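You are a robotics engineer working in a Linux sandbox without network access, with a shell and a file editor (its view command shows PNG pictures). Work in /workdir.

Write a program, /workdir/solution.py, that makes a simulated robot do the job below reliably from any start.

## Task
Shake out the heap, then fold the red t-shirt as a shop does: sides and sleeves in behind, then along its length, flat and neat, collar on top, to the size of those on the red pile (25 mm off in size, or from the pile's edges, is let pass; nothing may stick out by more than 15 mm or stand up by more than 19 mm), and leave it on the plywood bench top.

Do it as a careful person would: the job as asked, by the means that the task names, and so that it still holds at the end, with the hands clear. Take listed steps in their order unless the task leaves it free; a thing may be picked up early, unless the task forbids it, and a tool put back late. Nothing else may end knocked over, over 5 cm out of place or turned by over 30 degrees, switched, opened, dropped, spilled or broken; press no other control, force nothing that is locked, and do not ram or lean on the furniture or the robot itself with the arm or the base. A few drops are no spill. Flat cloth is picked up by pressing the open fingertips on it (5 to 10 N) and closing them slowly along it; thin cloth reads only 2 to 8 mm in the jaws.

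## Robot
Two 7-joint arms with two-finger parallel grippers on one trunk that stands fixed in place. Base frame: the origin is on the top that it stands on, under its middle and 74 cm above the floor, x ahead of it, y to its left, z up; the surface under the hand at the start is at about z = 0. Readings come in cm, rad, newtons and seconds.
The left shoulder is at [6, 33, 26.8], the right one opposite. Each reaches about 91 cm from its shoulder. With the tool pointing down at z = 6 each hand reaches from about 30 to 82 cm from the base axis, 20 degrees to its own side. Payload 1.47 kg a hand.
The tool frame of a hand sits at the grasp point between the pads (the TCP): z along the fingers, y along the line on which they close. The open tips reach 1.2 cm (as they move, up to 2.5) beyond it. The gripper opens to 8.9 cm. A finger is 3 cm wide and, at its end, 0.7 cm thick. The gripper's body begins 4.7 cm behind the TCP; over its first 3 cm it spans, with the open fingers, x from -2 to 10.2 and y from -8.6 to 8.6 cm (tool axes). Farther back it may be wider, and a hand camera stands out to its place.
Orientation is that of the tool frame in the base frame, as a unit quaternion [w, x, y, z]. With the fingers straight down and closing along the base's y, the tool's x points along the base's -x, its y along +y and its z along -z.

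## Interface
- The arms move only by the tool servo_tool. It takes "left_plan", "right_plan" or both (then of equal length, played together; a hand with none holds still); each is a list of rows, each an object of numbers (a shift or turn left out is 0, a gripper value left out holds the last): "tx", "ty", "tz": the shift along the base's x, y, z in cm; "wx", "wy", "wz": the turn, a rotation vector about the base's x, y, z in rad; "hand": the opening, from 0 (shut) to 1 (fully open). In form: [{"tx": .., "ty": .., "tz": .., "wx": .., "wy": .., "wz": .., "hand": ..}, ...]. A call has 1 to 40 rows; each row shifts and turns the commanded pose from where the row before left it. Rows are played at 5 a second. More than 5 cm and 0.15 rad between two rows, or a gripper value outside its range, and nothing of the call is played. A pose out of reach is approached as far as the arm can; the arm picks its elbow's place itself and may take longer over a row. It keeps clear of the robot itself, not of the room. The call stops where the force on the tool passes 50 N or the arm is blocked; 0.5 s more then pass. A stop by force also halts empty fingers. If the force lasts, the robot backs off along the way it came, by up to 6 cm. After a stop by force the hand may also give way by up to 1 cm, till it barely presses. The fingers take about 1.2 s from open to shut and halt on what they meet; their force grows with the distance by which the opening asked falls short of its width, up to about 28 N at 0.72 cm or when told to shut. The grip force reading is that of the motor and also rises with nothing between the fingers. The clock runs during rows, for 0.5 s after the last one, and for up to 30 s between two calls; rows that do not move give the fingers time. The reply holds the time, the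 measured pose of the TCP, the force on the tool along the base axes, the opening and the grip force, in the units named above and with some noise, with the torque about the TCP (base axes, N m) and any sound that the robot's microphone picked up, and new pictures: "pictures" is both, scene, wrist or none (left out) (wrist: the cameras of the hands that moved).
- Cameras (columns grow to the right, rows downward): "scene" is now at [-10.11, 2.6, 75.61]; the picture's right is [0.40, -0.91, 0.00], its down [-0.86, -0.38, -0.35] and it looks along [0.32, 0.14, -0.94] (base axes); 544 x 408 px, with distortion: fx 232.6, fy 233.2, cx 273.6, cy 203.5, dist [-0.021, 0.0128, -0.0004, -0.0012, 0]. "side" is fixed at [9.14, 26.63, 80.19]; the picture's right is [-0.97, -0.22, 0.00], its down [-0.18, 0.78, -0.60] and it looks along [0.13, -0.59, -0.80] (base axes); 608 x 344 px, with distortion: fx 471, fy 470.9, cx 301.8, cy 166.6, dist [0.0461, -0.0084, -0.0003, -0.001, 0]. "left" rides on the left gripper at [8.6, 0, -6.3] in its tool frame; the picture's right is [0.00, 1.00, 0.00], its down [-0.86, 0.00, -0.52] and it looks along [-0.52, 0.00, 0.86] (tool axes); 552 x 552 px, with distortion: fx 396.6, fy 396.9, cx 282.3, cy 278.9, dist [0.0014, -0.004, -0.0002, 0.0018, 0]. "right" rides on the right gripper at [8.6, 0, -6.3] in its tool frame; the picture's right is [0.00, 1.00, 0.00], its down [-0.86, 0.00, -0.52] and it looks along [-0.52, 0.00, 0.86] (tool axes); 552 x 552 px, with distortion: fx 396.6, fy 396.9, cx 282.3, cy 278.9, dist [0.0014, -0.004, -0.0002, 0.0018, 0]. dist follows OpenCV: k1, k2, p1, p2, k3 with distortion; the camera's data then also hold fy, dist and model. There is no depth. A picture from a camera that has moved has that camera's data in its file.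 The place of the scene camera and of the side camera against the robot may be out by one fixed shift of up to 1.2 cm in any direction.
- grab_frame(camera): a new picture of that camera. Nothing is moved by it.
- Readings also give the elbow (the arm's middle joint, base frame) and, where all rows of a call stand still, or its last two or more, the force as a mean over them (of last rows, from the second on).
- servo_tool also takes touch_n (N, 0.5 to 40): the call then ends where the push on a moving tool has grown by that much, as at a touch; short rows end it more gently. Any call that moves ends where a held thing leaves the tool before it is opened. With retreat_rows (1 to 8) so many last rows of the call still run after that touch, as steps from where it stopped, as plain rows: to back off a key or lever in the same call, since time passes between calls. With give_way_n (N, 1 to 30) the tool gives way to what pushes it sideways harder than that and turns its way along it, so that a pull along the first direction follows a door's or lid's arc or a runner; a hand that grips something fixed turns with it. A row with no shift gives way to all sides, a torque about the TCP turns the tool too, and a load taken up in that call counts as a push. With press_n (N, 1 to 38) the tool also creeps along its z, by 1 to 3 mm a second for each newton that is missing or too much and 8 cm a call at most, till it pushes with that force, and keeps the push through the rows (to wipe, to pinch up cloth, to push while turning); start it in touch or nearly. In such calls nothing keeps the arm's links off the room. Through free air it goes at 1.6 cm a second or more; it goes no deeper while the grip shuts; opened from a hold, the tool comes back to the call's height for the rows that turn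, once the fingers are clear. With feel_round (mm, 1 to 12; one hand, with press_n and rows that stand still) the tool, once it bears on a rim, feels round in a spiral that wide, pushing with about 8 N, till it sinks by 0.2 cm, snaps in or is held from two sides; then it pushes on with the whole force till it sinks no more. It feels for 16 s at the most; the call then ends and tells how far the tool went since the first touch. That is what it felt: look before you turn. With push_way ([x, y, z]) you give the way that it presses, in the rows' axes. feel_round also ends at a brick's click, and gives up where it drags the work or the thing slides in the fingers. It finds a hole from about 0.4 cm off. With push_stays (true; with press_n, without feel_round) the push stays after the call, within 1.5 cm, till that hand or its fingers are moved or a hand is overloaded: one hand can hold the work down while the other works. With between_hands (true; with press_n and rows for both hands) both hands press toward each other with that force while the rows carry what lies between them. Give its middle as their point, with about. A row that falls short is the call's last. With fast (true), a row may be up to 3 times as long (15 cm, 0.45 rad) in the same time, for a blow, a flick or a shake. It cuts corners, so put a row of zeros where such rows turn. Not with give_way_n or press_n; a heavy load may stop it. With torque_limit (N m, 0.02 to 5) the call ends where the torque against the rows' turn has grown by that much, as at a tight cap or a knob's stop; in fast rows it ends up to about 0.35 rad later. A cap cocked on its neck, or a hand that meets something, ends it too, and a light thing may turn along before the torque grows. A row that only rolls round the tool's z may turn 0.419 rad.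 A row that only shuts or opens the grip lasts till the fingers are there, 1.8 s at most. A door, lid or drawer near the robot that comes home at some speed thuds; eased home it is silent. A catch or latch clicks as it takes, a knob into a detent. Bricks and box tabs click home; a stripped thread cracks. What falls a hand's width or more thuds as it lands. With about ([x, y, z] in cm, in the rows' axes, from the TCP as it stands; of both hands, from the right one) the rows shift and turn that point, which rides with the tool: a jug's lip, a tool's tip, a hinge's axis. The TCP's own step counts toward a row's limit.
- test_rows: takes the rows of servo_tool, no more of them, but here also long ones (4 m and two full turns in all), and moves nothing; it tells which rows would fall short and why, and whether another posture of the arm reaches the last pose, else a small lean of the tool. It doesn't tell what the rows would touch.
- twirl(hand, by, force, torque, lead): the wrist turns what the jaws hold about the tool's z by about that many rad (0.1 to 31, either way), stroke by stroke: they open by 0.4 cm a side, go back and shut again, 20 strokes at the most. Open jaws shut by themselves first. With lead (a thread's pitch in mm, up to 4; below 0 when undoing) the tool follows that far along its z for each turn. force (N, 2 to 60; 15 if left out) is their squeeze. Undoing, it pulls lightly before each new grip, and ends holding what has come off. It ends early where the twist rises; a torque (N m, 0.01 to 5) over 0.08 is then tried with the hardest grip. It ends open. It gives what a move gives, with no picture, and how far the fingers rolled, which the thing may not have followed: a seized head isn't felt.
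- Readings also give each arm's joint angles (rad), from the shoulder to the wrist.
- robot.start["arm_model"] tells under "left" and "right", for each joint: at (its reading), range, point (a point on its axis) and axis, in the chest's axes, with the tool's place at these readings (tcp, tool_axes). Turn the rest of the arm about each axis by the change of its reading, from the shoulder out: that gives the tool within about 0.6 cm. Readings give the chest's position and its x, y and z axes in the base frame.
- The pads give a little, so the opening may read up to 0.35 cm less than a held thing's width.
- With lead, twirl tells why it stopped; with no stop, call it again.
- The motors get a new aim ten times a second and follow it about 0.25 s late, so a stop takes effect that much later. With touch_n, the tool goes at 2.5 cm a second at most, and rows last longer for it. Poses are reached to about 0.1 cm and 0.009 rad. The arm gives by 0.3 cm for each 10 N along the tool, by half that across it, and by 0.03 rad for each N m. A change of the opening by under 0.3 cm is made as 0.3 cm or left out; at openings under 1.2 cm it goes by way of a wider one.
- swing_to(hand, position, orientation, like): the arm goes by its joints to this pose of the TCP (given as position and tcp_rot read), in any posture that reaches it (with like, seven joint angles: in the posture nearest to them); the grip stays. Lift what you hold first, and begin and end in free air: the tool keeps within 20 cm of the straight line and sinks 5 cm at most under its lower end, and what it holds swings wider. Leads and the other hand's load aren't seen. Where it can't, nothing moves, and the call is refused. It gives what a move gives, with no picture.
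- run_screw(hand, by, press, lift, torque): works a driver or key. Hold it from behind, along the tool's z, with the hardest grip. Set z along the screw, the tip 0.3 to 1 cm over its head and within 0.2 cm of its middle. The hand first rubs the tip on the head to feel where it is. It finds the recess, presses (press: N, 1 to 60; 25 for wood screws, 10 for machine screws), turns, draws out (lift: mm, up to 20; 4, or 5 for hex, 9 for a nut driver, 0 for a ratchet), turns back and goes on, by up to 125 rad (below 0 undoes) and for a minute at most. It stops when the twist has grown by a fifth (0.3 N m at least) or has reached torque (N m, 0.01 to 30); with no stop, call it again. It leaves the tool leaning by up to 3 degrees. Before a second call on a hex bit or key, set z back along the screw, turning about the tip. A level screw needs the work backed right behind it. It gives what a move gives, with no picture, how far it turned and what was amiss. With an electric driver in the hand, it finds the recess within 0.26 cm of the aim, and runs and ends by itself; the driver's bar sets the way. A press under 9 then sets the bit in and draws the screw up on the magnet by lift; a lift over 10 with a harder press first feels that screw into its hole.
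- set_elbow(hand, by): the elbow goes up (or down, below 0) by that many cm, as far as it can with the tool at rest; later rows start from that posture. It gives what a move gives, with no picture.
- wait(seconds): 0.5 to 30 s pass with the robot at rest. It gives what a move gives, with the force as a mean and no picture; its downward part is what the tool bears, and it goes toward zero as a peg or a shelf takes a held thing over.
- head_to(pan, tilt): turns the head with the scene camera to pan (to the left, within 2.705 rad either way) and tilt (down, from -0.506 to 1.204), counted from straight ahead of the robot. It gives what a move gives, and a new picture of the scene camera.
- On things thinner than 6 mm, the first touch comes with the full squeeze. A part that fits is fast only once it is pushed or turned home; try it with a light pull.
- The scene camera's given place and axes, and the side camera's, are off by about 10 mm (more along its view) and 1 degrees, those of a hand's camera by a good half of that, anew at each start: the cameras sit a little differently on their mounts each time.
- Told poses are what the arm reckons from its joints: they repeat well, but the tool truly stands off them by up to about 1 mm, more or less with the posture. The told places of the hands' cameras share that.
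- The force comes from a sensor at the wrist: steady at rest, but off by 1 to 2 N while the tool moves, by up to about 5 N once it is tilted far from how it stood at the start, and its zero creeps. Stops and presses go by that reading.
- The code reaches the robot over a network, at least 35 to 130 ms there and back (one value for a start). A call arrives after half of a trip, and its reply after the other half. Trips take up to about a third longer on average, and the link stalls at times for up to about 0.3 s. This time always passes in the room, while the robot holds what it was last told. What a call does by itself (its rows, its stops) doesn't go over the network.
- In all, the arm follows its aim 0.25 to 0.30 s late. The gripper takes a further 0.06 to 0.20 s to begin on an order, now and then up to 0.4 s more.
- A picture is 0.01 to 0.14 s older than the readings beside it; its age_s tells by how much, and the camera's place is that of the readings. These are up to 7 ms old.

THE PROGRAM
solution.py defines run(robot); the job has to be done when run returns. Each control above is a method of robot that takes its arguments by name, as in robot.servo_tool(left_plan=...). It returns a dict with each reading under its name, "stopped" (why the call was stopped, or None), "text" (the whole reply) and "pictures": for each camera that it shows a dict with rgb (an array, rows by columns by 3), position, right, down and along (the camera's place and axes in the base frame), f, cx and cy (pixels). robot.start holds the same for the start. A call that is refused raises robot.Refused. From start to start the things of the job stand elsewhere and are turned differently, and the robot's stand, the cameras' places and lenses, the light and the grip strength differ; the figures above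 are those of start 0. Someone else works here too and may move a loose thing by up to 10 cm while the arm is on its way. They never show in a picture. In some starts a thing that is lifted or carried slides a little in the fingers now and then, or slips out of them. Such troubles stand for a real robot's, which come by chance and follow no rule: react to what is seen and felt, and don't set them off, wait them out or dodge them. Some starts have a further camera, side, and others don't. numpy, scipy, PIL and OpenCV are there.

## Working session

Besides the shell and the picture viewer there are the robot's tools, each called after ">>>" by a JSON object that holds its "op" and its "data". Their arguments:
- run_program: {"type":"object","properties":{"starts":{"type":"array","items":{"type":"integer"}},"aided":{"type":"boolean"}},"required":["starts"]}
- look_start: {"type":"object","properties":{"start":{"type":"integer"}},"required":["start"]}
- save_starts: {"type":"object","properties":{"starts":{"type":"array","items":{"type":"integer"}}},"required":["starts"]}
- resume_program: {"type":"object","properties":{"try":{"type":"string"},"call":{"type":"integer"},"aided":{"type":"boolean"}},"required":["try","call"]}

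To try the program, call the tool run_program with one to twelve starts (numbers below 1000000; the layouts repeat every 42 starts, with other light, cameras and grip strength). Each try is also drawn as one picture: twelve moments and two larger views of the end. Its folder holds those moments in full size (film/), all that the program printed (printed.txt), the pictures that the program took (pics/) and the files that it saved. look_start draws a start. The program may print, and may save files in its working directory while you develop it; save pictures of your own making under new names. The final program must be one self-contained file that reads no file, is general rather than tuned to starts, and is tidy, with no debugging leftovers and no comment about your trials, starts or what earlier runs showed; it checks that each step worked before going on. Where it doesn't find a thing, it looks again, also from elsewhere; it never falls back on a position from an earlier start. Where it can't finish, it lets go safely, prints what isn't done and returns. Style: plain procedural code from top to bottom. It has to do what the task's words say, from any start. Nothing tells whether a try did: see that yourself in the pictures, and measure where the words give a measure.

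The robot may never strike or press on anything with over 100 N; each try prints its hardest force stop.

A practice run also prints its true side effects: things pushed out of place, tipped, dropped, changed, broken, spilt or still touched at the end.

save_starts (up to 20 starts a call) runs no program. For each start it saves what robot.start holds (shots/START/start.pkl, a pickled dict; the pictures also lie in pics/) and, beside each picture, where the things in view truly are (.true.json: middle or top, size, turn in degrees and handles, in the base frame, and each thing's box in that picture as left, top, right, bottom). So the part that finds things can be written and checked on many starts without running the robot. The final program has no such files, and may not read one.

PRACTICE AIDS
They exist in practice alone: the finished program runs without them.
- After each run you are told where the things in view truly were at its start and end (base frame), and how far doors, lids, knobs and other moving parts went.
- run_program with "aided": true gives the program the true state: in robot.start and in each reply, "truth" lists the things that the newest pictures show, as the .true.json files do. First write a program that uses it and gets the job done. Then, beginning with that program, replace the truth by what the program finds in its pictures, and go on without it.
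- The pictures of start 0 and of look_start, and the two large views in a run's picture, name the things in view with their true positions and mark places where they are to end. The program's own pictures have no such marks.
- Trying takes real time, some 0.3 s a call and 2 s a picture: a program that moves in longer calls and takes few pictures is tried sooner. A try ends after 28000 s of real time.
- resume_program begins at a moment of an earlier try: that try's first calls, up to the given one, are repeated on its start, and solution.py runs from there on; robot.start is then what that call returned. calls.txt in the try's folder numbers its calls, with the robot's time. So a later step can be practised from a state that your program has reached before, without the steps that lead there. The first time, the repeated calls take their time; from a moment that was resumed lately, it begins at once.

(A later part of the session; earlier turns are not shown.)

```bash
cd /workdir; cat dev/p/5_cloth*
```

```text
# ---------------------------------------------------------------- handling cloth

TIPS = np.array([0.0, 0.0, 2.4])   # where the fingers end, in the tool frame
AHEAD, LEFT = np.eye(3)[:2]
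ALONG, SQUARE, KEPT = 1.0, 1j, -1j   # how the jaws close, against the line between the hands; KEPT is square without a twist


def tips(hand):
    p, R = pose(hand)
    return p + R @ TIPS


def lead(keys, step):
    """Legs of one row each that lead the fingertips of both hands through keys, step apart at the most.

    A key holds a point by hand. It may hold "jaws" (ALONG, SQUARE or KEPT), "lean" (of the fingers), "step" and "pause".
    """
    ways, dislikes, pauses = {hand: [tips(hand)] for hand in HANDS}, {hand: [] for hand in HANDS}, []
    for key in keys:
        count = int(max(np.linalg.norm(key[hand] - ways[hand][-1]) for hand in HANDS) / key.get("step", step)) + 1
        for hand in HANDS:
            ways[hand] += list(np.linspace(ways[hand][-1], key[hand], count + 1)[1:])
        lines = flat(np.subtract(ways["left"], ways["right"]))
        for hand, line in product(HANDS, lines[-count:]):
            rating = (0.6 if "lean" in key else 0.3) * angle(FINGERS, solid(key.get("lean", 0j), -1.0)) + 40 * over(-CAMERA_SIDE[:, 2])
            if key.get("jaws") == KEPT:
                rating += angle(JAW_LINE, solid(1j * line * np.sign((flat(pose(hand)[1][:, 1]) / lines[0]).imag)))
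            elif key.get("jaws"):
                rating += 0.8 * off_line(JAW_LINE, solid(key["jaws"] * line))
            dislikes[hand].append(rating)
        pauses += [False] * (count - 1) + [key.get("pause", False)]
    legs = choose_poses({hand: ways[hand][1:] for hand in HANDS}, dislikes, TIPS, 120.0)
    return [dict(leg, step=14.0, pause=pause) for leg, pause in zip(legs, pauses)]


def level(span, place, height, line=1j, **more):
    """A key with both hands level, span apart; line is the direction from the right hand to the left."""
    return dict({hand: solid(place + 0.5 * SIDE[hand] * span * line, height) for hand in HANDS}, **more)


def release(away=0j):
    """Legs that open both hands and draw them off the cloth, first in the direction away, and then uncross the arms."""
    low = [hand for hand in HANDS if tips(hand)[2] < 15]
    legs = [dict({hand: shifted(hand, solid(1.7 * away)) for hand in low}, open=dict.fromkeys(HANDS, 3.5), rows=3, step=4.0),
            dict({hand: shifted(hand, solid(3.0 * away, 4.0) - 2 * pose(hand)[1][:, 2]) for hand in low}, step=4.0)]
    for hand in low:
        if SIDE[hand] * tips(hand)[1] < -12:
            legs.append({hand: easy_pose(hand, (tips(hand)[0] - 2.0, 5.0 * SIDE[hand], 20.0)), OTHER[hand]: shifted(OTHER[hand], 18 * UP)})
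    return legs


def look_down(robot, near, first=()):
    """Two pictures from above of the bench round near. The legs first are played beforehand."""
    eyes, dislikes = {}, {}
    for hand in HANDS:
        y = SIDE[hand] * np.clip(SIDE[hand] * near.imag + 16.0, 5.0, 52.0)
        eyes[hand] = [np.array([np.clip(near.real - 1.5, 34.0, 42.0), y, 68.0])]
        gaze = np.array([near.real, 0.8 * y + 0.2 * near.imag, 0.0]) - eyes[hand][0]
        dislikes[hand] = [6 * angle(GAZE, gaze) + 1.2 * angle(CAMERA_SIDE * [1, 1, 0], AHEAD)]
    return list(move(robot, *first, *choose_poses(eyes, dislikes, LENS), pictures="wrist").values())


def look_at(robot, hand, eye, target, first=()):
    """One hand's picture from eye of the bench round target. The legs first are played beforehand."""
    other = next((leg[OTHER[hand]] for leg in first[::-1] if OTHER[hand] in leg), pose(OTHER[hand]))
    station = options_at(hand, eye, 2 * angle(GAZE, solid(target) - eye) + 0.3 * off_line(JAW_LINE, LEFT), LENS, 300)
    pick = easiest_way(hand, [station], [posture(OTHER[hand], *other)[0]], 3.0)[0]
    return [move(robot, *first, {hand: (station["p"][pick], station["R"][pick])}, pictures="wrist")[hand]]


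def find_shirt(robot, near, away=0j):
    """Let go of the shirt and look at it, round near at first and then from elsewhere, until most of its rim is seen."""
    pictures, shirt = look_down(robot, near, release(away)), None
    for place in (28 + 1j * ROOM["middle"], 45 + 1j * (ROOM["middle"] + 30), 45 + 1j * (ROOM["middle"] - 30), None):
        shirt = shirt_in(pictures)
        if place is None or shirt and shirt["seen"] > 0.8:
            break
        pictures += look_down(robot, shirt["places"].mean() if shirt and len(pictures) == 2 else place)
    if not shirt:
        raise Mishap("the shirt was not seen")
    ROOM["shirt"] = shirt["places"]
    return shirt


def pinch_poses(grips, cameras=0j):
    """Poses for grips, and how awkward they are. grips gives, by hand, a place and the direction in which the jaws close.

    cameras is the side on which the hands' cameras should be, if that matters.
    """
    upright = 0.6 * angle(FINGERS, -UP) + 2000 * abs(JAW_LINE[:, 2]) + 200 * over(-0.3 - CAMERA_SIDE[:, 2]) + 150 * over(-CAMERA_SIDE @ solid(cameras))
    ways = {hand: [solid(place, 0.7)] for hand, (place, _) in grips.items()}
    dislikes = {hand: [upright + 1.5 * off_line(JAW_LINE, solid(jaws))] for hand, (_, jaws) in grips.items()}
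    poses = {hand: (p + 1.5 * np.clip(4 * R[2, 0], -1, 1) * R[:, 0], R) for hand, (p, R) in choose_poses(ways, dislikes, TIPS)[0].items()}
    costs, balls, _ = zip(*[strain(hand, *poses[hand]) for hand in grips])
    skew = sum(off_line(poses[hand][1][:, 1], solid(jaws)) + 0.3 * angle(poses[hand][1][:, 2], -UP) for hand, (_, jaws) in grips.items())
    return poses, sum(costs) + 0.03 * skew + (into_each_other(*balls) if len(grips) == 2 else 0)


def pinch(robot, grips, opening=4.5, cameras=0j, clear=6.0):
    """Pick up cloth from the bench. The hands come in clear above it."""
    poses = pinch_poses(grips, cameras)[0]
    move(robot, dict({hand: (p + clear * UP, R) for hand, (p, R) in poses.items()}, open=dict.fromkeys(grips, opening)),
         dict({hand: (p + 2.5 * UP, R) for hand, (p, R) in poses.items()}, step=4.0), dict(poses, step=2.0))
    if any(np.linalg.norm(pose(hand)[0] - p) > 1.5 for hand, (p, _) in poses.items()):
        raise Mishap("a hand did not get down to the shirt")
    closing = [{"open": dict.fromkeys(grips, width)} for width in (0.0, 0.8, 0.0)]   # the second closing firms the grip
    move(robot, {"rows": 2}, *closing, {}, press_n=7.0, push_way=[0, 0, -1])
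    if not all(map(holds, grips)):
        raise Mishap("the fingers did not catch the shirt")


def across_corner(tip, inward):
    return tip + 2.8 * inward, 1j * inward


def take_trailing(robot, hand, eye, target, first, grip_on):
    """Play the legs first, look from eye at the part of the shirt that trails on the bench, and pinch it where grip_on says."""
    for _ in range(3):
        shirt, first = shirt_in(look_at(robot, hand, eye, target, first)), []
        if not shirt:
            eye, target = eye + 8 * UP, 0.6 * target + 0.4 * flat(tips(OTHER[hand]))
            continue
        try:
            pinch(robot, {hand: grip_on(shirt)})
            log_grip(hand)  # DEV
            return
        except Mishap as mishap:
            print("Trying again:", mishap)
            first = [{"open": {hand: 3.5}, "rows": 3}, {hand: shifted(hand, 9 * UP), "step": 4.5}]
    raise Mishap("the shirt's end was not caught")


def jerks(span, place, height, jaws=None):
    """Keys that shake the hanging shirt."""
    return [level(span - by, place, height - drop, jaws=jaws, step=14.0) for by, drop in ((7, 10), (2, 0)) * 2]


def draw_taut(robot, span, most, place, height, jaws=None):
    """Raise the shirt in both hands, span apart at first, and draw it taut. Gives the length of the held edge."""
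    move(robot, *lead([level(span, place, height, jaws=jaws), level(span + 16, place, height, jaws=jaws, step=99.0)], 8.0)[:-1])
    apart = {hand: shifted(hand, min(19.5, (most - span) / 2) * SIDE[hand] * LEFT) for hand in HANDS}
    move(robot, dict(apart, step=0.5), touch_n=2.5)
    log('  length', round(np.linalg.norm(tips("left") - tips("right")), 1))  # DEV
    return np.linalg.norm(tips("left") - tips("right"))


def carry(robot, keys, step):
    """Lead the shirt through keys; at each pause and at the end, check that both hands still hold it."""
    legs = lead(keys, step)
    ends = [k + 1 for k, leg in enumerate(legs) if leg["pause"] or leg is legs[-1]]
    for first, end in zip([0] + ends, ends):
        move(robot, *legs[first:end], pictures=DEV.get('pics', 'none'))
        if not all(map(holds, HANDS)):
            raise Mishap("the shirt slipped out of a hand")


def laying(span, y, depth, jaws=None):
    """Keys that swing the shirt, which hangs by depth from both hands, toward the robot, and then lay it away from there."""
    end, height = ROOM["lay_end"], depth + 3.0
    stops = [(42.5, height, True), (NEAREST, height, False), (end - 4.0, 5.0, False), (end, 1.7, False)]
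    return [level(span, x + 1j * y, z, jaws=jaws, pause=pause) for x, z, pause in stops]


def put_down(robot):
    """Bring down whatever hangs from the hands, so that it can be let go."""
    if any(holds(hand) and tips(hand)[2] > 25 for hand in HANDS):
        place = {hand: 40.0 + 1j * (ROOM["middle"] + 20.0 * SIDE[hand]) for hand in HANDS}
        move(robot, *lead([{hand: solid(place[hand], 14.0 if holds(hand) else 40.0) for hand in HANDS}], 8.0))


# ---------------------------------------------------------------- shaking out

def pick_up(robot, shirt, headings):
    """Take a part of the shirt that sticks out far toward one of the headings and that a hand gets at easily. Gives that hand."""
    choices = []
    for heading in np.radians(headings):
        tip, inward = corner_of(shirt, np.exp(1j * heading))
        bulk = (abs(shirt["places"] - tip) < 7.0).sum() / 16 + sum(over(40 - 6 * abs(tip - missed)) for missed in ROOM["missed"])
        for hand in HANDS:
            point = solid(tip + 3.0 * inward, 3.0)
            cost = strain(hand, *easy_pose(hand, point))[0] + 0.2 * over(25 - point[0])
            choices.append((bulk + 10 * cost + 0.2 * np.linalg.norm(point - shoulder_of(hand)), hand, tip, inward))
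    _, hand, tip, inward = min(choices, key=lambda choice: choice[0])
    ROOM["missed"].append(tip)
    pinch(robot, {hand: across_corner(tip, inward)}, 6.0, clear=10.0)
    ROOM["missed"].clear()
    log_grip(hand)  # DEV
    return hand


def take_lowest(robot, holder):
    """Let the shirt hang from one hand, trail its lowest end onto the bench and take that with the other hand.

    Gives about how much cloth there is between the hands.
    """
    hand, side = OTHER[holder], SIDE[holder]
    start = (25.0 if ROOM["open_ahead"] else 27.0) + 1j * between(-17.0 * side, ROOM["free"], 16.0)
    end = min(56.0, ROOM["lay_end"] - 1.5) + 1j * between(start.imag + 42.0 * side, ROOM["free"], 6.0)
    travel = end - start
    way = [solid(0.5 * (flat(tips(holder)) + start), max(45.0, tips(holder)[2]))] + [solid(start, z) for z in (88.0, 81.0, 86.0, 82.0)]
    way += [solid(start + 0.7 * travel, 82.0 - 0.62 * abs(travel)), solid(end, 81.0 - abs(travel))]
    aside = solid(45.0 + 1j * (start.imag - 34.0 * side), 40.0)
    first = [{"open": {hand: 3.5}, "rows": 3 if holds(hand) else 1}] + lead([{holder: point, hand: aside} for point in way], 8.0)
    near = start + 10 * travel / abs(travel)
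    take_trailing(robot, hand, solid(near + 8.0 - 9j * side, 54.0), near + 4.0, first, lambda shirt: across_corner(*corner_of(shirt, -travel)))
    return abs(end - flat(tips(hand))) + tips(holder)[2]


def shake(robot, holder):
    """Get the hanging shirt into the hands by two ends that are far apart, shake it and lay it down. Gives how it lies then."""
    y = between(0.0, ROOM["free"], 38.0)
    span = draw_taut(robot, np.clip(take_lowest(robot, holder) - 16.0, 43.0, 60.0), 80.0, 42.5 + 1j * y, 58.0)
    carry(robot, jerks(span, 42.5 + 1j * y, 58.0) + laying(span - 1.5, y, 46.0), 7.0)
    return find_shirt(robot, ROOM["lay_end"] - 24.0 + 1j * y)


def shoulder_grips(shirt, cut):
    """Grips on both shoulders, or None if the hands cannot get at them."""
    holder, choices = ROOM["collar"], []
    for side, mark in product((1, -1), (65.4 - 14.2j, 62.3 - 20.5j)):
        marks = {holder: 65.4 + 14.2j * side, OTHER[holder]: mark.real + 1j * side * mark.imag}
        grips = {}
        for hand in HANDS:
            tip, inward = edge_at(shirt, cut["origin"] + cut["turn"] * marks[hand])
            grips[hand] = tip + 2.2 * inward, 1j * inward
        cost = pinch_poses(grips)[1] + 0.2 * over(2.0 - (grips["left"][0] - grips["right"][0]).imag)
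        choices.append((cost + 0.15 * (abs(mark.imag) - 14.2) * np.sign(0.85 - cut["shoulders"][-side]), grips))
    log('  shoulders', [round(float(c[0]), 1) for c in choices])  # DEV
    cost, grips = min(choices, key=lambda choice: choice[0])
    return grips if cost < 9.0 else None


def shake_out(robot):
    """Shake the shirt out until it lies with its shoulders open and within reach. Gives the grips on them."""
    shirt, cut = find_shirt(robot, ROOM["shirt"].mean()), None
    for attempt in range(3):
        if cut:   # out of reach: it is turned round by the corner of its hem
            holder = HANDS[int(cut["turn"].imag < 0)]
            pinch(robot, {holder: across_corner(*corner_of(shirt, 1.0 - 2j * SIDE[holder]))})
        elif attempt:
            holder = pick_up(robot, shirt, range(140, 221, 20))
        else:
            holder = OTHER[pick_up(robot, shirt, range(0, 360, 20))]
            take_lowest(robot, OTHER[holder])
        shirt = shake(robot, holder)
        cut = read_cut(shirt)
        grips = cut and shoulder_grips(shirt, cut)
        if grips:
            return grips
        if NOW['clock'] > DEV.get('cap', 9999): break  # DEV
    raise Mishap("the shoulders were not found")


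# ---------------------------------------------------------------- spreading

def hem_grip(shirt, side):
    """A grip on the trailing hem, a little way in from its corner on one side."""
    corner = corner_of(shirt, -1.0 + 0.8j * side)[0]
    ring = shirt["rim"][abs(abs(shirt["rim"] - corner) - 7.5) < 1.0]
    tip, inward = edge_at(shirt, min(ring, key=lambda place: side * place.imag, default=corner))
    log('  hem', np.round([corner, tip, inward], 1))  # DEV
    return tip + 2.1 * inward, 1j * inward


def look_at_spread(robot):
    held = flat(tips(ROOM["collar"]))
    return read_spread(find_shirt(robot, ROOM["lay_end"] - 24.0 + 1j * ROOM["middle"]), held)


def spread(robot, grips):
    """Shake the shirt by its shoulders, change one hand to the hem, and lay the shirt across the bench."""
    holder = ROOM["collar"]
    hand, side = OTHER[holder], SIDE[holder]
    y = between(-12.0 * side, ROOM["free"], 27.0) + 12.0 * side   # where the holder's side of the shirt hangs
    pinch(robot, grips)
    span = np.linalg.norm(tips("left") - tips("right")) + 1.0
    middle = 1j * (y - 0.5 * side * span)
    keys = [level(span - 3.0, 41.0 + middle, 74.0, jaws=ALONG)] + jerks(span + 2.0, 41.0 + middle, 74.0, ALONG)
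    keys += [level(span, x + middle, z, jaws=ALONG, pause=x == 41) for x, z in ((41, 74), (NEAREST, 74), (min(57.0, ROOM["lay_end"]), 38))]
    carry(robot, keys, 7.5)
    first = [{"open": {hand: 3.5}, "rows": 3}]
    take_trailing(robot, hand, solid(28.0 + 1j * (y - 12.0 * side), 42.0), 30.0 + 1j * (y + 3.0 * side), first, lambda shirt: hem_grip(shirt, side))
    place = 40.0 + 1j * ROOM["middle"]
    span = draw_taut(robot, 52.0, 64.5, place, 62.0, SQUARE)
    carry(robot, jerks(span, place, 62.0, SQUARE) + laying(span - 1.0, ROOM["middle"] - 1.5 * side, 50.0, SQUARE), 7.0)
    return look_at_spread(robot)


def lift_by_fold(robot, fold):
    """Pinch both ends of the near side's fold. Gives the span to keep, where across the bench, and keys that lift the shirt and shake it."""
    collar = ROOM["collar"]
    across = 1j * np.exp(1j * np.angle(fold["shoulder"] - fold["hem"]))
    pinch(robot, {collar: (fold["shoulder"], across), OTHER[collar]: (fold["hem"], across)})
    span, y = abs(flat(tips("left") - tips("right"))) + 2.0, ROOM["middle"] - 1.5 * SIDE[collar]
    rising = [level(span - 1.5, 33.0 + 1j * y, 25.0, jaws=KEPT), level(span, 36.0 + 1j * y, 63.0, jaws=KEPT)]
    return span, y, rising + jerks(span + 2.0, 36.0 + 1j * y, 63.0, KEPT)


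def turn_over(robot, fold):
    """Shake the spread shirt and lay it on its other face."""
    span, y, keys = lift_by_fold(robot, fold)
    carry(robot, keys + laying(span, y, 51.0, KEPT), 7.0)
    return look_at_spread(robot)


# ---------------------------------------------------------------- folding

def lay_strip(robot, fold):
    """Lift the shirt, front up, by its near fold, and lay it forth and back, so that both sides and sleeves go beneath."""
    span, y, keys = lift_by_fold(robot, fold)
    far = min(ROOM["lay_end"] - 1.0, 57.0) + 1j * y
    widths = {hand: ROOM["size"][1] + 0.1 - TAPER * (hand != ROOM["collar"]) for hand in HANDS}
    keys += [level(span, far - 22.0, 60.0, jaws=KEPT, pause=True), level(span, far - 22.0, 52.0, jaws=KEPT)]
    for back, up in ((0.0, 1.0), (0.35, 0.75), (0.65, 0.47), (0.93, 0.12), (1.0, 0.0)):
        points = {hand: solid(far + 0.5j * SIDE[hand] * span - back * (width + 0.3), 1.7 + up * (width - 1.7)) for hand, width in widths.items()}
        keys.append(dict(points, jaws=KEPT, lean=0.6 * back, step=4.0) if back else dict(points, jaws=KEPT, step=5.0, pause=True))
    carry(robot, keys, 7.0)
    return measure(find_shirt(robot, far - 14.0, -1.0))


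def fold_sides(robot, fold):
    """Turn the spread shirt until it lies ready, and fold it into a neat strip. Gives that strip."""
    for _ in range(6):
        if fold["ready"]:
            strip = lay_strip(robot, fold)
            amiss = faults(strip, LENGTH - 1.0, ROOM["size"][1] - TAPER / 2, (2.0, 2.4))
            if not amiss:
                return strip
            print("Folding the sides again:", amiss)
            log('MISHAP', amiss)  # DEV
            near = strip["middle"] + 1j * SIDE[ROOM["collar"]] * strip["along"] * (strip["width"] / 2 - 2.5)
            fold = {"shoulder": near + strip["along"] * (strip["length"] / 2 - 6.0), "hem": near - strip["along"] * (strip["length"] / 2 - 2.5)}
        if NOW['clock'] > DEV.get('cap', 9999) + 40: break  # DEV
        fold = turn_over(robot, fold)
    raise Mishap("the sides did not fold in neatly")


def edge_grips(folded, place, near):
    """Grips on both long edges of the folded shirt, level with place; near is the hand on the robot's side."""
    outward = -1j * SIDE[ROOM["collar"]] * folded["along"] * (folded["width"] / 2 - 2.2)
    return {near: (place - outward, folded["along"]), OTHER[near]: (place + outward, folded["along"])}


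def fold_length(robot, strip):
    """Lift the strip a little where it is to fold, and draw that fold on over the hem, so that the hem's half rolls in beneath."""
    along, side, length = strip["along"], SIDE[ROOM["collar"]], ROOM["size"][0] - 0.8
    fold = strip["middle"] + along * (strip["length"] / 2 - length)
    travel = side * (fold.imag - between(fold.imag - 33.0 * side, ROOM["last"], 0.0))
    back, near = max(5.0, 45.0 - travel), HANDS[int(fold.imag - side * travel / 2 > 0)]
    log('  length fold', near, np.round(fold, 1), round(travel, 1), round(back, 1))  # DEV
    pinch(robot, edge_grips(strip, fold, near), 3.6, cameras=1.0)
    line, fold = flat(tips("left") - tips("right")), flat(tips("left") + tips("right")) / 2
    stops = [(-0.65 * back, 11.0), (-back, 12.0), (travel - 33.0, 13.0), (travel - 23.0, 19.0), (travel - 19.0, 19.0), (travel - 4.0, 4.5), (travel, 2.4)]
    carry(robot, [level(abs(line) + 1.0, fold - by * along, z, line / abs(line), jaws=KEPT, lean=0.6 * along * (z < 5)) for by, z in stops], 9.0)
    return measure(find_shirt(robot, fold - (travel - length / 2) * along, -0.6 * along))


def look_at_relief(robot, hand, folded):
    """The relief of the folded shirt, from four pictures by one hand's camera."""
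    p, R = choose_pose(hand, solid(folded["middle"], 48.0), 6 * angle(GAZE, -UP) + 1.2 * off_line(JAW_LINE, solid(folded["along"])), LENS)
    shifts = solid([-6j, 5 - 3j, 3j, 5 + 6j])
    move(robot, {hand: (p + shifts[0], R), OTHER[hand]: rest_pose(OTHER[hand]), "open": {hand: 0.0}})
    return relief([move(robot, {hand: (p + shift, R)}, {}, pictures="wrist")[hand] for shift in shifts], folded)


def pat_flat(robot, folded):
    """Pat the folded shirt down wherever it stands highest, and measure it again."""
    hand = HANDS[int(folded["middle"].imag < 0)]
    for rounds_left in (3, 2, 1, 0):
        places, heights = look_at_relief(robot, hand, folded)
        usual, top = np.percentile(heights, [50, 99])
        log('  relief', np.percentile(heights, [10, 25, 50, 75, 90, 99, 100]))  # DEV
        if top < min(usual + 1.4, 3.6) or not rounds_left:
            break
        bumps, legs = [], []
        while len(bumps) < 8 and heights.max() > min(usual + 0.8, 3.0):
            bumps.append(places[heights.argmax()])
            heights = heights * (abs(places - bumps[-1]) > 4.0)
        log('  pats', np.round(bumps))  # DEV
        for bump in sorted(bumps, key=lambda bump: np.angle((bump - folded["middle"]) / -folded["along"])):
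            p, R = pinch_poses({hand: (bump, folded["along"])})[0][hand]
            legs += [{hand: (p + 5.5 * UP, R), "open": {hand: 2.5}}, {hand: (p - 0.2 * UP, R), "step": 3.0}, {}, {hand: (p + 5.5 * UP, R), "step": 6.0}]
        move(robot, *legs)
    return dict(measure(find_shirt(robot, folded["middle"])), bump=top - usual)
```

```bash
cd /workdir; cat dev/p/6_main* dev/devhead.py; cat dev/tops.py dev/flow.py
```

```text
# ---------------------------------------------------------------- the job

def prepare(robot):
    """Look round, and make room for the shirt: the basket waits on the pile."""
    ROOM.update(arms=robot.start["arm_model"], missed=[], basket=None, low=np.array([-20.0, -60.0, -0.5]), high=np.array([66.0, 51.0, 200.0]),
                boxes={"pole": (np.array([-12.0, -4.0, 0.0]), np.array([6.0, 4.0, 80.0]))})
    for hand in sorted(HANDS, key=lambda hand: SIDE[hand] * pose(hand)[0][1]):
        swing(robot, hand, *rest_pose(hand))
    for height in (56.0, 62.0, 50.0):
        try:
            survey(robot, height)
            break
        except Mishap as mishap:
            print("Looking again:", mishap)
            log('MISHAP', mishap)  # DEV
    else:
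        raise Mishap("the things on the bench were not found")
    plan_work()
    basket, pile = ROOM["basket"], ROOM["pile"]
    if basket:
        basket["home"] = basket["foot"] = basket["middle"]
        move_basket(robot, at_height(pile["middle"], pile["top"] + 1.0))
        set_box("basket", basket["corners"] + (basket["foot"] - basket["middle"])[:2], basket["foot"][2] + basket["top"])
    del ROOM["boxes"]["shirt"]


def fold_shirt(robot):
    """Shake the shirt out and fold it, anew if need be."""
    call(robot, 'head_to', pan=np.radians(0.4 * ROOM['middle']), tilt=0.8); DEV['pics'] = 'both'  # DEV
    while True:
        try:
            put_down(robot)
            strip = fold_sides(robot, spread(robot, shake_out(robot)))
            amiss = faults(pat_flat(robot, fold_length(robot, strip)), *ROOM["size"], (2.2, 1.6))
            if amiss and DEV.get('cap'): log('MISHAP', amiss); return  # DEV
            if not amiss:
                return
            raise Mishap(amiss)
        except Mishap as mishap:
            log('MISHAP', mishap)  # DEV
            if NOW['clock'] > DEV.get('cap', 9999): raise  # DEV
            if NOW["clock"] > PATIENCE:
                raise
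            print("Starting again:", mishap)


def tidy_up(robot):
    """Let go of everything, put the basket back and take the hands away."""
    put_down(robot)
    move(robot, *release(), {hand: rest_pose(hand) for hand in HANDS})
    if ROOM["basket"]:
        ROOM["boxes"].pop("basket", None)
        set_box("shirt", solid(ROOM["shirt"]), 8.0, 1.0)
        move_basket(robot, ROOM["basket"]["home"])
        move(robot, {hand: rest_pose(hand) for hand in HANDS})


def run(robot):
    robot = Logged(robot)  # DEV
    NOW.update(robot.start)
    try:
        prepare(robot)
        fold_shirt(robot)
        print("The t-shirt is folded.")
    except Mishap as mishap:
        print("Not done: the t-shirt is not folded as asked;", mishap)
    try:
        tidy_up(robot)
    except Mishap as mishap:
        print("Not done: the bench is not left as it was;", mishap)
import time as _time, sys as _sys, pickle as _pickle
np.set_printoptions(suppress=True, precision=1, linewidth=200)
DEV = {'n': 0, 'last': {}, 'truth': {}}
def log(*a):
    with open('log.txt', 'a') as f:
        print(*a, file=f)
def truth(name='red t-shirt'):
    for k, v in DEV['truth'].items():
        if k.startswith(name): return v
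def _note(r, tag, args=None):
    t = _time.time()
    log(f"#{DEV['n']} [{t-DEV.setdefault('t0',t):5.0f} cpu {_time.process_time():.1f}] {r.get('clock')} {tag} {r.get('stopped') or ''} {'WARN ' + str(DEV['warn']) if DEV.get('warn') else ''} {'SOUND '+str([l for l in r['text'].splitlines() if 'sound' in l or 'heard' in l]) if ('sound' in r['text'] or 'heard' in r['text']) else ''}")
    with open('calls.pkl', 'ab') as f:
        _pickle.dump(dict({k: v for k, v in r.items() if k != 'pictures'}, n=DEV['n'], tag=tag, args=args, pictures={c: {k: v for k, v in p.items() if k != 'rgb'} for c, p in (r.get('pictures') or {}).items()},
                          ROOM=dict(ROOM) if r.get('pictures') else None), f)
    if args and 'carry' in tag and 'left_plan' in args and 'right_plan' in args: log('      yawed', [round(np.degrees(sum(w['wz'] for w in args[h + '_plan']))) for h in HANDS], 'fingers', [np.round(Rotation.from_quat(np.roll(r[h+'_tcp_rot'], -1)).as_matrix()[:2, 2], 1).tolist() for h in HANDS], 'jaws', [round(np.degrees(np.arctan(np.divide(*Rotation.from_quat(np.roll(r[h+'_tcp_rot'], -1)).as_matrix()[1::-1, 1] + 1e-6)))) for h in HANDS])
    DEV['n'] += 1; DEV['warn'] = {}
    for h in HANDS:
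        if h + '_position' not in r: continue
        v = np.r_[r[h + '_joint angles'], r[h + '_grip_width']]
        if h not in DEV['last'] or np.abs(v - DEV['last'][h]).max() > 0.01:
            log(f"    {h[0]} {r[h+'_position']} F {r.get(h+'_mean force', r[h+'_wrist_force'])} w {r[h+'_grip_width']}/{r[h+'_grasp_force']} q {[round(v,1) for v in r[h+'_joint angles']]} el {[round(v) for v in r[h+'_elbow']]} off {np.linalg.norm(posture(h, np.array(r[h+'_position']), Rotation.from_quat(np.roll(r[h+'_tcp_rot'], -1)).as_matrix())[0][2] - r[h+'_elbow']):.0f} tilt {angle(Rotation.from_quat(np.roll(r[h+'_tcp_rot'], -1)).as_matrix()[:,2], -UP):.0f}")
        DEV['last'][h] = v
    if r.get('pictures'):
        for th in r.get('truth', []):
            DEV['truth'][th['name']] = th
            if th['name'] == 'red t-shirt': log('    T', th['own_corners'], 'neck', th['neck'], 'open', th['lies_open'], 'top', th['top_z'], 'box', th.get('corners') if th['lies_open'] < 0.62 and th['top_z'] < 9 else '', {k: v for k, v in th.items() if k not in ('name', 'own_corners', 'neck', 'lies_open', 'top_z', 'box', 'corners', 'centre')} or '')
            if th['name'].startswith('washing') and th['centre'] != DEV.get('basket'):
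                DEV['basket'] = th['centre']; log('    B', th['centre'], th['yaw'], 'tilt', th['tilt'])
class Logged:
    def __init__(s, robot):
        s._r = robot; s.start = robot.start; s.Refused = robot.Refused
        _note(robot.start, 'start')
    def __getattr__(s, name):
        f = getattr(s._r, name)
        def call(**k):
            fr = _sys._getframe(1); names = []
            while fr and fr.f_code.co_name != 'run' and len(names) < 5:
                names.append(fr.f_code.co_name); fr = fr.f_back
            n = len(k.get('left_plan') or k.get('right_plan') or [])
            try: r = f(**k)
            except s.Refused as e:
                log('REFUSED', name, names, e); raise
            _note(r, f"{name if name != 'servo_tool' else str(n)+'rows'} {'<'.join(x for x in names if x not in ('move', 'call'))}", k)
            return r
        return call
def log_plan(hand, depth, short, balls, clash, way):
    v = {'walls': (depth.max(), 0.5), 'short': (short.max(), 2.5), 'clash': (clash, 2)}
    for name, (low, high) in ROOM['boxes'].items():
        d = over(BALL_RADII - np.linalg.norm(over(low - balls) + over(balls - high), axis=-1))[..., 3:].max(0)
        v[f'{name}/{d.argmax()+3}'] = d.max(), 1.0
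    W = DEV.setdefault('warn', {})
    for k, (x, lim) in v.items():
        if x > lim: W[hand[0] + ' ' + k] = max(round(float(x), 1), W.get(hand[0] + ' ' + k, 0))
    if way[1]: W[hand[0] + ' long'] = 1
def log_grip(hand):
    if not truth(): return
    d = np.linalg.norm(np.array(truth()['own_corners']) - tips(hand), axis=1)
    log('  grip', hand, ['H0', 'H1', 'S1', 'S0'][d.argmin()], round(d.min(), 1))
def true_front_up():
    if not truth(): return None
    c = np.array(truth()['own_corners'])
    return np.cross(c[1] - c[0], np.array(truth()['neck']) - c[:2].mean(0))[2] > 0
"""python3 dev/tops.py RUN 'start:call,call ...' | start:@tagpart  -> top views"""
exec(open('/workdir/dev/replay.py').read())
def top(r,xr=(10,76),yr=None,step=0.2,z=0.5,cams=('left','right')):
    ps=[p for c,p in r['pictures'].items() if c in cams]
    c=r['T']['centre'][1] if r['T'] else np.mean([p['position'][1] for p in ps])
    yr=yr or (c+42,c-42)
    pts=grid(np.arange(xr[1],xr[0],-step),np.arange(yr[0],yr[1],-step),z)
    L=np.array([np.dstack([sample(p,p['rgb'][...,k].astype(np.float32),pts) for k in range(3)]) for p in ps])
    d=np.array([np.linalg.norm(pts-np.array(p['position']),axis=-1) for p in ps])+1e3*np.isnan(L[...,0])
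    im=np.nan_to_num(np.take_along_axis(L,d.argmin(0)[None,...,None],0)[0]); im=np.ascontiguousarray((255*(im/255)**0.7).astype(np.uint8))
    if r['T']:
        for nm,q in zip(['H0','H1','S1','S0','N'],r['T']['own_corners']+[r['T']['neck']]):
            u=(int((yr[0]-q[1])/step),int((xr[1]-q[0])/step)); cv2.circle(im,u,2,(0,255,255),-1); cv2.putText(im,nm,(u[0]+3,u[1]),0,0.35,(0,255,255),1)
    return im
if __name__=='__main__':
    run_=sys.argv[1]; ims=[]
    for a in sys.argv[2].split():
        s,w=a.split(':'); calls=open_run(f'{run_}_start{s}')
        ns=[r['n'] for r in calls if w[1:] in r['tag'] and ('left' in r['pictures'] or 'right' in r['pictures'])] if w[0]=='@' else [int(x) for x in w.split(',')]
        if w[0]=='@': ns=ns[int(os.environ.get('SKIP',0)):]
        for n in ns:
            r=calls[n]; at_call(calls,n)
            if os.environ.get('CAM'): ims+=[label(r['pictures'][c]['rgb'],f'{s} #{n} {c} {r["tag"]}') for c in os.environ['CAM'].split(',') if c in r['pictures']]
            else: ims.append(label(top(r,step=float(os.environ.get('STEP',0.2))),f'{s} #{n} {r["tag"]}'))
    sheet(ims,int(os.environ.get('COLS',4)),scale=float(os.environ.get('SC',1)))
"""python3 dev/flow.py RUN 'starts' : one line per event"""
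import sys,re
for s in sys.argv[2].split():
    print('=====',s); last=''; out=[]; L=open(f'/workdir/runs/{sys.argv[1]}_start{s}/log.txt').read().splitlines()
    n=t=''
    for i,l in enumerate(L):
        m=re.match(r'#(\d+) \[ *(\d+) cpu [\d.]+\] ([\d.]+) (\S+) ?(\S*) ?(.*)',l)
        if m:
            n,real,t,rows,tag,rest=m.groups(); t=round(float(t))
            if rows=='6rows' and tag.startswith('pinch'):
                g=[re.search(r'^    (.) .* w ([\d.]+)/([\d.]+)',x) for x in L[i+1:i+3]]
                out.append(f"#{n}@{t} {tag.split('<')[-1] if 'take_tr' not in tag else tag.split('<')[2]}"[:60].replace('fold_shirt',tag.split('<')[1])+' '+' '.join(f'{x[1]}{x[2]}/{float(x[3]):.0f}' for x in g if x))
            if 'stopped' in rest and 'as much as' not in rest: out.append(f'\n  #{n}@{t} !!! {tag} {rest[:75]}')
        elif l.startswith('  grip'): out.append('g:'+' '.join(l.split()[2:]))
        elif l.startswith('  length ') and 'fold' not in l: out.append('L'+l.split()[1])
        elif l.startswith('  cuts'): out.append(f'\n  #{n}@{t} cuts '+l[7:60]+'\n  ')
        elif l.startswith('  shoulders'): out.append(l.strip())
        elif l.startswith('  spread'): out.append(f'\n  #{n}@{t} spread '+re.sub(r'hem \[.*\] ','',l[l.index('fits'):])+'\n  ')
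        elif l.startswith('  measured'): out.append(f'\n  #{n}@{t} measured '+re.sub(r"(\.\d\d)\d+",r"\1",l[l.index("'length"):l.index('spreads')].replace("'",''))+'\n  ')
        elif l.startswith('  relief'): out.append(l.strip())
        elif l.startswith('MISHAP'): out.append(f'\n  @{t} '+l[:90]+'\n  ')
    print('  '+re.sub(r'\n\s*\n','\n',' '.join(out)), '\n  end',t,'real',real)
```

```bash
cd /workdir; export OPENBLAS_NUM_THREADS=1; python3 dev/flow.py 028 '7 9 12 20 30 16 19 37' | cut -c1-260
```

```text
===== 7
  #26@65 shake_out r1.03/24 g:H0 4.5 #29@80 take_lowest l0.87/28 g:S1 6.6 #32@96 take_lowest r0.97/27 g:H1 5.4 L52.9 
  #37@114 cuts [(62, [0.99, 0.27]), (44, [0.76, 0.96]), (44, [0.51, 
   #39@124 shake_out l0.37/28 g:S0 1.2 #42@143 take_lowest r0.28/19 g:H1 1.8 L79.9 
  #48@164 cuts [(112, [0.96, 0.75]), (64, [0.77, 0.89]), (58, [0.95,
   shoulders [6.8, 12.2, 0.3, -0.4] #50@179 spread l0.32/19 r0.37/24 #54@194 spread r4.53/0 #55@198 spread r0.39/21 g:H0 5.6 L55.3 
  #60@214 spread fits 0.91 off 1.0 area 2335 length 56.8 rib 0.9 False
   #62@222 turn_over l0.37/28 r0.37/25 
  #65@237 spread fits 0.93 off 3.8 area 2514 length 60.2 rib 2.5 True
   #67@253 lay_strip l0.28/28 r0.6/3 
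  #72@270 measured length: 66.6, width: 28.8, beyond: 1.6, collar: 0.91, rib: 2.70, creases: 13.39} taper 3.9 neck (31.5+0.6j) 
   #74@280 fold_length l0.23/28 r0.23/22 
  #76@288 measured length: 36.6, width: 30.5, beyond: 1.1, collar: 0.93, rib: 3.0, creases: 9.60} taper -5.6 neck (16.6-1j) 
   relief [1.  2.  3.1 4.1 4.7 5.2 5.4] relief [1.2 1.7 2.7 3.5 3.9 4.2 4.2] relief [1.2 1.6 2.5 3.3 3.6 3.9 4.1] relief [1.2 1.7 2.7 3.3 3.6 3.9 4. ] 
  #104@373 measured length: 36.6, width: 31.2, beyond: 0.9, collar: 0.96, rib: 3.0, creases: 8.89} taper -7.0 neck (16.6-0.8j) 
  @373 MISHAP its width is off
   
  end 409 real 3750
===== 9
  #26@66 shake_out r1.0/28 g:H1 14.5 #29@82 take_lowest l0.43/28 g:H0 2.9 #33@101 take_lowest r0.36/25 g:S1 1.6 L74.4 
  #39@121 cuts [(50, [0.77, 0.0]), (49, [0.19, 0.98]), (34, [0.0, 0.
   #41@128 shake_out l0.4/28 g:H0 2.9 #44@150 take_lowest r0.48/6 g:S1 1.8 L74.9 
  #49@167 cuts [(122, [0.97, 0.97]), (65, [0.84, 0.82]), (58, [0.69,
   shoulders [7.2, 7.5, 0.4, -0.8] #51@178 spread l0.32/28 r0.36/28 #56@202 spread r0.24/28 g:H0 4.3 L64.5 
  #61@219 spread fits 0.92 off 3.1 area 2184 length 48.2 rib 1.3 False
   #63@229 turn_over l0.32/28 r0.24/28 
  #66@244 spread fits 0.95 off 3.8 area 2560 length 56.1 rib 3.6 True
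   #68@255 turn_over l0.32/20 r0.36/22 
  #72@270 spread fits 0.96 off 2.6 area 2163 length 56.6 rib 0.8 False
   #74@280 turn_over l0.32/28 r0.53/28 
  #75@284 !!! carry<turn_over<fold_sides stopped in row 11 (left hand): the held thing left the tool; the commanded  
  @284 MISHAP a move stopped in row 11 (left hand): the held thing left the tool
  #76@285 !!! put_down<fold_shirt stopped in row 3 (right hand): the force on the tool passed its limit at 50 
  @285 MISHAP a move stopped in row 3 (right hand): the force on the tool passed its limit at 50 
   #80@298 shake_out r0.4/28 g:H0 14.5 #83@314 take_lowest l0.55/28 g:S1 2.0 #86@331 take_lowest r0.43/28 g:S0 1.9 L62.7 
  #91@349 cuts [(39, [0.0, 0.84])]
  @349 MISHAP the shoulders were not found
   
  end 385 real 4114
===== 12
  #26@68 shake_out r0.63/28 g:H1 12.2 #29@87 take_lowest l0.63/19 g:H1 1.6 #32@103 take_lowest r0.39/28 g:S1 2.6 L54.2 
  #37@121 cuts [(50, [0.38, 0.95]), (50, [0.97, 0.54]), (49, [0.71, 
   #39@136 shake_out l0.69/13 g:H0 3.5 #42@153 take_lowest r0.81/22 g:S1 3.2 L69.4 
  #48@172 cuts [(76, [0.78, 0.83]), (58, [0.74, 0.79]), (38, [0.78, 
   #50@180 shake_out l0.39/28 g:S0 3.3 #53@195 take_lowest r0.48/28 g:S1 0.4 L63.2 
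  #58@212 cuts []
  @212 MISHAP the shoulders were not found
   #61@225 shake_out l0.45/28 g:S0 2.3 #64@247 take_lowest r0.39/22 g:S1 3.6 #68@265 take_lowest l0.63/23 g:S0 4.1 L64.5 
  #73@285 cuts [(55, [0.83, 0.79]), (49, [0.7, 0.78]), (48, [0.84, 0
   #75@296 shake_out r0.39/28 g:S1 2.4 #78@315 take_lowest l0.57/28 g:H0 1.6 L69.5 
  #83@334 cuts [(90, [0.85, 0.97]), (61, [0.93, 0.81]), (48, [0.26, 
   shoulders [6.2, 6.2, 0.2, -0.9] #85@342 spread l0.39/28 r0.72/18 #92@366 spread r0.75/18 g:H0 10.5 
  #93@369 !!! draw_taut<spread<fold_shirt stopped in row 11 (right hand): the held thing left the tool; the commanded 
  @369 MISHAP a move stopped in row 11 (right hand): the held thing left the tool
  #104@399 !!! carry_basket<move_basket<tidy_up stopped in row 21 (right hand): the held thing left the tool; the commanded 
  @399 MISHAP a move stopped in row 21 (right hand): the held thing left the tool
   
  end 430 real 4495
===== 20
  #26@65 shake_out r0.39/27 g:H1 13.2 #29@83 take_lowest l0.57/28 g:H0 3.5 #33@104 take_lowest r0.36/28 g:S1 1.7 L70.4 
  #38@123 cuts [(111, [0.99, 0.98]), (65, [0.49, 0.82]), (56, [0.59,
   shoulders [6.8, 6.5, 0.4, -0.6] #40@136 spread l0.36/23 r0.39/23 
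  #44@148 !!! look_at<take_trailing<spread stopped in row 1 (right hand): the force on the tool passed its limit at 50 
  @148 MISHAP a move stopped in row 1 (right hand): the force on the tool passed its limit at 50 
   #48@161 shake_out l0.44/28 g:S0 9.9 #51@176 take_lowest r0.52/28 g:H1 8.7 #54@191 take_lowest l0.44/28 g:S1 4.4 L57.4 
  #59@209 cuts [(72, [1.0, 0.99]), (53, [0.77, 0.67])]
   #61@217 shake_out l0.47/28 g:S0 19.2 #64@234 take_lowest r0.44/28 g:H0 4.0 L59.3 
  #69@252 cuts [(106, [0.99, 0.22]), (57, [0.01, 0.97]), (57, [0.8, 
   shoulders [7.4, 4.9, 4.5, 2.2] #71@267 spread l0.81/7 r0.31/21 
  #72@273 !!! carry<spread<fold_shirt stopped in row 22 (left hand): the held thing left the tool; the commanded  
  @273 MISHAP a move stopped in row 22 (left hand): the held thing left the tool
   #76@286 shake_out r0.73/18 g:S1 9.8 #79@301 take_lowest l0.47/28 g:H0 4.5 #83@322 take_lowest r0.36/28 g:S1 2.3 L74.5 
  #88@342 cuts [(118, [0.98, 0.98]), (42, [0.33, 0.79])]
   shoulders [7.4, 7.4, 0.4, -0.8] #90@353 spread l0.29/18 r0.31/22 #95@377 spread r0.36/28 g:H0 1.1 L64.3 
  #100@397 spread fits 0.94 off 6.4 area 1985 length 56.7 rib 1.2 False
  @397 MISHAP the sides did not fold in neatly
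   
  end 432 real 4444
===== 30
  #26@63 shake_out r0.77/25 g:H1 14.9 #29@78 take_lowest l0.73/19 g:H1 7.2 #33@96 take_lowest r0.77/18 g:S0 5.3 L55.4 
  #38@114 cuts [(51, [0.96, 0.01])]
   #40@125 shake_out r0.4/28 g:S1 12.3 #43@142 take_lowest l0.4/22 g:H0 7.1 L69.4 
  #48@160 cuts [(40, [0.89, 0.33]), (39, [0.07, 0.93]), (34, [0.81, 
   #50@171 shake_out l0.35/28 g:H1 1.4 #53@187 take_lowest r0.44/21 g:S0 15.1 L71.6 
  #59@205 cuts [(66, [0.76, 0.0])]
  @205 MISHAP the shoulders were not found
  #61@211 !!! pinch<pick_up<shake_out stopped in row 11 (right hand): the force on the tool passed its limit at 5 
  @211 MISHAP a move stopped in row 11 (right hand): the force on the tool passed its limit at 50
   #64@225 shake_out l0.33/28 g:H1 2.0 #67@243 take_lowest r0.35/28 g:S0 2.2 #71@260 take_lowest l0.84/28 g:H1 2.2 L66.9 
  #77@279 cuts [(47, [0.81, 0.53]), (29, [0.82, 0.0])]
   #79@287 shake_out r0.48/19 g:S0 1.8 #82@306 take_lowest l0.55/27 g:H1 2.5 L69.9 
  #87@324 cuts [(66, [0.35, 0.86]), (42, [0.86, 0.21]), (40, [0.65, 
   #89@334 shake_out l0.48/28 g:S1 4.9 #92@350 take_lowest r0.68/16 g:S0 1.9 L56.7 
  #98@368 cuts []
  @368 MISHAP the shoulders were not found
   
  end 406 real 4222
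===== 16
  
  #17@35 !!! carry_basket<move_basket<prepare stopped in row 6 (right hand): the held thing left the tool; the commanded  
  @35 MISHAP a move stopped in row 6 (right hand): the held thing left the tool
   #34@78 shake_out r0.56/25 g:S1 2.3 #37@94 take_lowest l0.8/20 g:S0 1.3 #40@112 take_lowest r0.36/22 g:H1 1.9 L58.8 
  #45@129 cuts [(79, [0.96, 0.12]), (45, [0.92, 0.58]), (41, [0.39, 
   #47@138 shake_out r0.48/25 g:S1 3.8 #50@155 take_lowest l0.52/25 g:S0 2.9 L63.8 
  #55@174 cuts []
  #56@178 !!! pinch<pick_up<shake_out stopped in row 10 (right hand): the arm was blocked (forearm on something o 
  @178 MISHAP a move stopped in row 10 (right hand): the arm was blocked (forearm on something ou
   #60@190 shake_out l0.68/18 g:S0 2.7 #64@210 take_lowest r0.32/25 g:H1 3.2 #67@231 take_lowest l0.36/25 g:S1 17.3 L68.5 
  #72@248 cuts [(44, [0.77, 0.0])]
   #74@258 shake_out l0.4/25 g:S0 1.4 #77@276 take_lowest r0.36/25 g:H1 3.5 L76.3 
  #82@295 cuts [(117, [0.98, 0.88]), (69, [0.92, 0.99]), (65, [0.93,
   shoulders [0.7, -0.4, 5.5, 5.2] #84@303 spread l0.36/21 r0.32/25 #88@318 spread l4.48/0 #89@325 spread l0.32/25 g:H1 7.1 L60.1 
  #94@344 spread fits 0.86 off 6.1 area 2111 length 46.8 rib 0.5 False
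   #96@356 turn_over l0.24/20 r0.24/25 
  #99@369 spread fits 0.85 off 2.8 area 2203 length 60.9 rib 1.2 True
   #101@377 turn_over l0.36/22 r0.36/24 
  #104@392 spread fits 0.88 off 3.5 area 1894 length 54.5 rib 0.7 False
  @392 MISHAP the shirt does not lie spread out
   
  end 425 real 4176
===== 19
  #25@63 shake_out r0.5/28 g:S1 2.4 #29@80 take_lowest l0.43/28 g:H0 2.8 #32@97 take_lowest r0.36/24 g:S1 1.7 L77.4 
  #37@116 cuts [(118, [0.99, 0.98]), (59, [0.87, 0.78]), (33, [0.77,
   shoulders [0.3, -0.5, 6.4, 6.6] #39@128 spread l0.36/24 r0.4/18 #43@142 spread l4.54/0 #44@147 spread l0.4/22 g:H1 9.5 L55.3 
  #49@163 spread fits 0.85 off 7.3 area 1956 length 54.5 rib 1.2 False
   #51@171 turn_over l0.43/17 r0.4/21 
  #54@185 spread fits 0.79 off 5.6 area 1846 length 59.8 rib 1.2 False
  @185 MISHAP the shirt does not lie spread out
   #57@195 shake_out l0.47/28 g:H0 4.9 #60@215 take_lowest r0.36/28 g:S0 6.4 #63@235 take_lowest l0.36/28 g:H0 2.0 L66.2 
  #68@254 cuts [(56, [0.84, 0.0])]
   #70@262 shake_out l0.4/28 g:H1 8.0 #73@279 take_lowest r0.36/18 g:S0 13.0 L72.4 
  #78@295 cuts [(40, [0.0, 0.84])]
   #80@303 shake_out l0.47/28 g:H0 6.5 #83@316 take_lowest r0.72/21 g:S0 8.9 L60.8 
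  #88@334 cuts [(48, [0.83, 0.25]), (41, [0.0, 0.81])]
  @334 MISHAP the shoulders were not found
   #91@348 shake_out r0.36/28 g:S1 1.8 #94@367 take_lowest l0.36/28 g:H0 2.8 #97@388 take_lowest r0.58/21 g:S1 1.6 L77.1 
  #102@406 cuts [(111, [0.9, 0.84]), (58, [0.95, 0.79]), (57, [0.25, 
   shoulders [0.1, 1.2, 6.7, 10.7] #104@418 spread l0.36/22 r0.4/19 #110@443 spread l0.25/21 g:H1 4.3 L64.5 
  #115@459 spread fits 0.75 off 4.0 area 2181 length 48.3 rib 0.8 False
  @459 MISHAP the sides did not fold in neatly
   
  end 495 real 4827
===== 37
  
  @46 MISHAP the right arm has no room
   
  end 46 real 94
```

```bash
cd /workdir; ls dev; ls runs | tr '\n' ' '; cat dev/replay.py; cat dev/seq.py
```

```text
base.py
brief.py
col.py
corners.py
cuts.py
devhead.py
e1.py
e2.py
e3.py
ed.py
f1.py
f2.py
f3.py
f4.py
fit.py
fitnull.py
flow.py
gaps.py
hang.py
hmap.py
k1.py
kin.py
lg.py
lib0.py
lib1.py
looks.py
mk.sh
mm.sh
mock.py
mock0.py
mont.py
neck.py
neck2.py
old2_4_cloth.py
old_4_cloth.py
p
p_015
p_016
p_018
p_024
patch_full.py
patch_survey.py
pinches.py
relief.py
replay.py
res.sh
rough.py
rs.sh
scenes0.png
scenes16.png
scenes32.png
seq.py
sol_012.py
spreads.py
summ.py
t.png
t1.py
t_a.png
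tops.py
x_full.py
x_pinch.py
x_survey.py
004_start11 005_start1 006_start1 006_start16 006_start2 006_start3 007_start1 007_start11 007_start13 007_start16 007_start19 007_start2 007_start3 007_start5 008_start0 008_start1 008_start11 008_start15 008_start17 008_start19 008_start21 008_start23 008_start25 008_start28 008_start39 008_start6 009_start0 009_start1 009_start11 009_start15 009_start17 009_start19 009_start2 009_start21 009_start23 009_start39 009_start5 009_start6 010_start0 010_start1 010_start11 010_start15 010_start17 010_start19 010_start2 010_start21 010_start23 010_start39 010_start5 010_start6 011_start15 011_start19 011_start21 011_start23 011_start39 011_start57 011_start61 011_start63 011_start65 011_start81 012_start0 012_start1 012_start11 012_start15 012_start17 012_start19 012_start2 012_start21 012_start23 012_start39 012_start5 012_start6 013_start1 014_start2 015_start0 015_start1 015_start11 015_start15 015_start17 015_start19 015_start2 015_start21 015_start23 015_start39 015_start5 015_start6 016_start0 016_start1 016_start11 016_start15 016_start17 016_start19 016_start2 016_start21 016_start23 016_start39 016_start5 016_start6 017_start0 017_start1 017_start11 017_start13 017_start17 017_start2 017_start21 017_start23 017_start25 017_start3 017_start5 017_start6 018_start2 019_start2 020_start2 021_start2 022_start2 023_start2 024_start2 025_start2 026_start2 027_start2 028_start12 028_start16 028_start19 028_start20 028_start30 028_start37 028_start7 028_start9 """load pictures of a run as the program sees them: calls = open_run('009_start1'); calls[n]['pictures'][cam]"""
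import json,re,ast,cv2,numpy as np,pickle,os,glob,sys
os.makedirs('/tmp/mock',exist_ok=True); _src=open('/workdir/solution.py').read(); os.chdir('/tmp/mock')
exec(_src)
log=print
def open_run(d,load=True):
    d=d if d.startswith('/') else '/workdir/runs/'+d
    calls=[]
    with open(d+'/calls.pkl','rb') as f:
        while True:
            try: calls.append(pickle.load(f))
            except Exception: break
    files={c:sorted(glob.glob(d+f'/pics/*_{c}.png')) for c in ('left','right','scene','side')}
    cur={}
    for r in calls:
        cur=dict(cur,**{k:v for k,v in r.items() if k not in('pictures','ROOM')})
        r['T']=next((t for t in r.get('truth',[]) if t['name']=='red t-shirt'),None)
        for c,p in r['pictures'].items():
            f=files[c].pop(0) if files[c] else None
            p.update(name=c,readings=cur,file=f,n=r['n'])
            if load and f: p['rgb']=cv2.imread(f)[...,::-1].copy()
    NOW.update(calls[0]); ROOM.clear(); ROOM.update([r['ROOM'] for r in calls if r['ROOM'] is not None][-1])
    return calls
def at_call(calls,n):
    for r in calls[:n+1]: NOW.update({k:v for k,v in r.items() if k not in('pictures','ROOM')})
def sheet(ims,cols,out='/workdir/dev/t.png',scale=1):
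    ims=[cv2.resize(i,None,fx=scale,fy=scale,interpolation=cv2.INTER_AREA if scale<1 else cv2.INTER_CUBIC) for i in ims]
    h=max(i.shape[0] for i in ims); w=max(i.shape[1] for i in ims); rows=(len(ims)+cols-1)//cols
    o=np.zeros((rows*h,cols*w,3),np.uint8)
    for k,im in enumerate(ims):
        if im.ndim==2: im=np.dstack([im]*3)
        y=k//cols*h;x=k%cols*w;o[y:y+im.shape[0],x:x+im.shape[1]]=im
    cv2.imwrite(out,o[...,::-1])
def label(im,t,y=14):
    im=np.ascontiguousarray(im); cv2.putText(im,str(t),(3,y),0,0.5,(255,255,0),1); return im
"""python3 dev/seq.py '017_start0:53-68 ...' : every scene/wrist picture in a range of calls; look_down as top views"""
import sys
_args=sys.argv[1].split(); sys.argv=sys.argv[:1]; __name__='x'
exec(open('/workdir/dev/tops.py').read())
ims=[]; W=int(os.environ.get('W',380))
for a in _args:
    d,ns=a.split(':'); calls=open_run(d); a,b=map(int,ns.split('-'))
    for r in calls[a:b+1]:
        at_call(calls,r['n']); P=r['pictures']
        if not P: continue
        if 'look_down' in r['tag']: im=top(r,(6,74),None,0.2)
        elif 'look_at' in r['tag']: im=next(iter(P.values()))['rgb']
        elif 'scene' in P: im=P['scene']['rgb'][:,60:-60]
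        else: continue
        im=cv2.resize(im,None,fx=W/max(im.shape),fy=W/max(im.shape),interpolation=cv2.INTER_AREA)
        ims.append(label(im,f"{d[4:]} #{r['n']} {r['tag'].split()[1][:24]}"))
sheet(ims,int(os.environ.get('COLS',5)))
```

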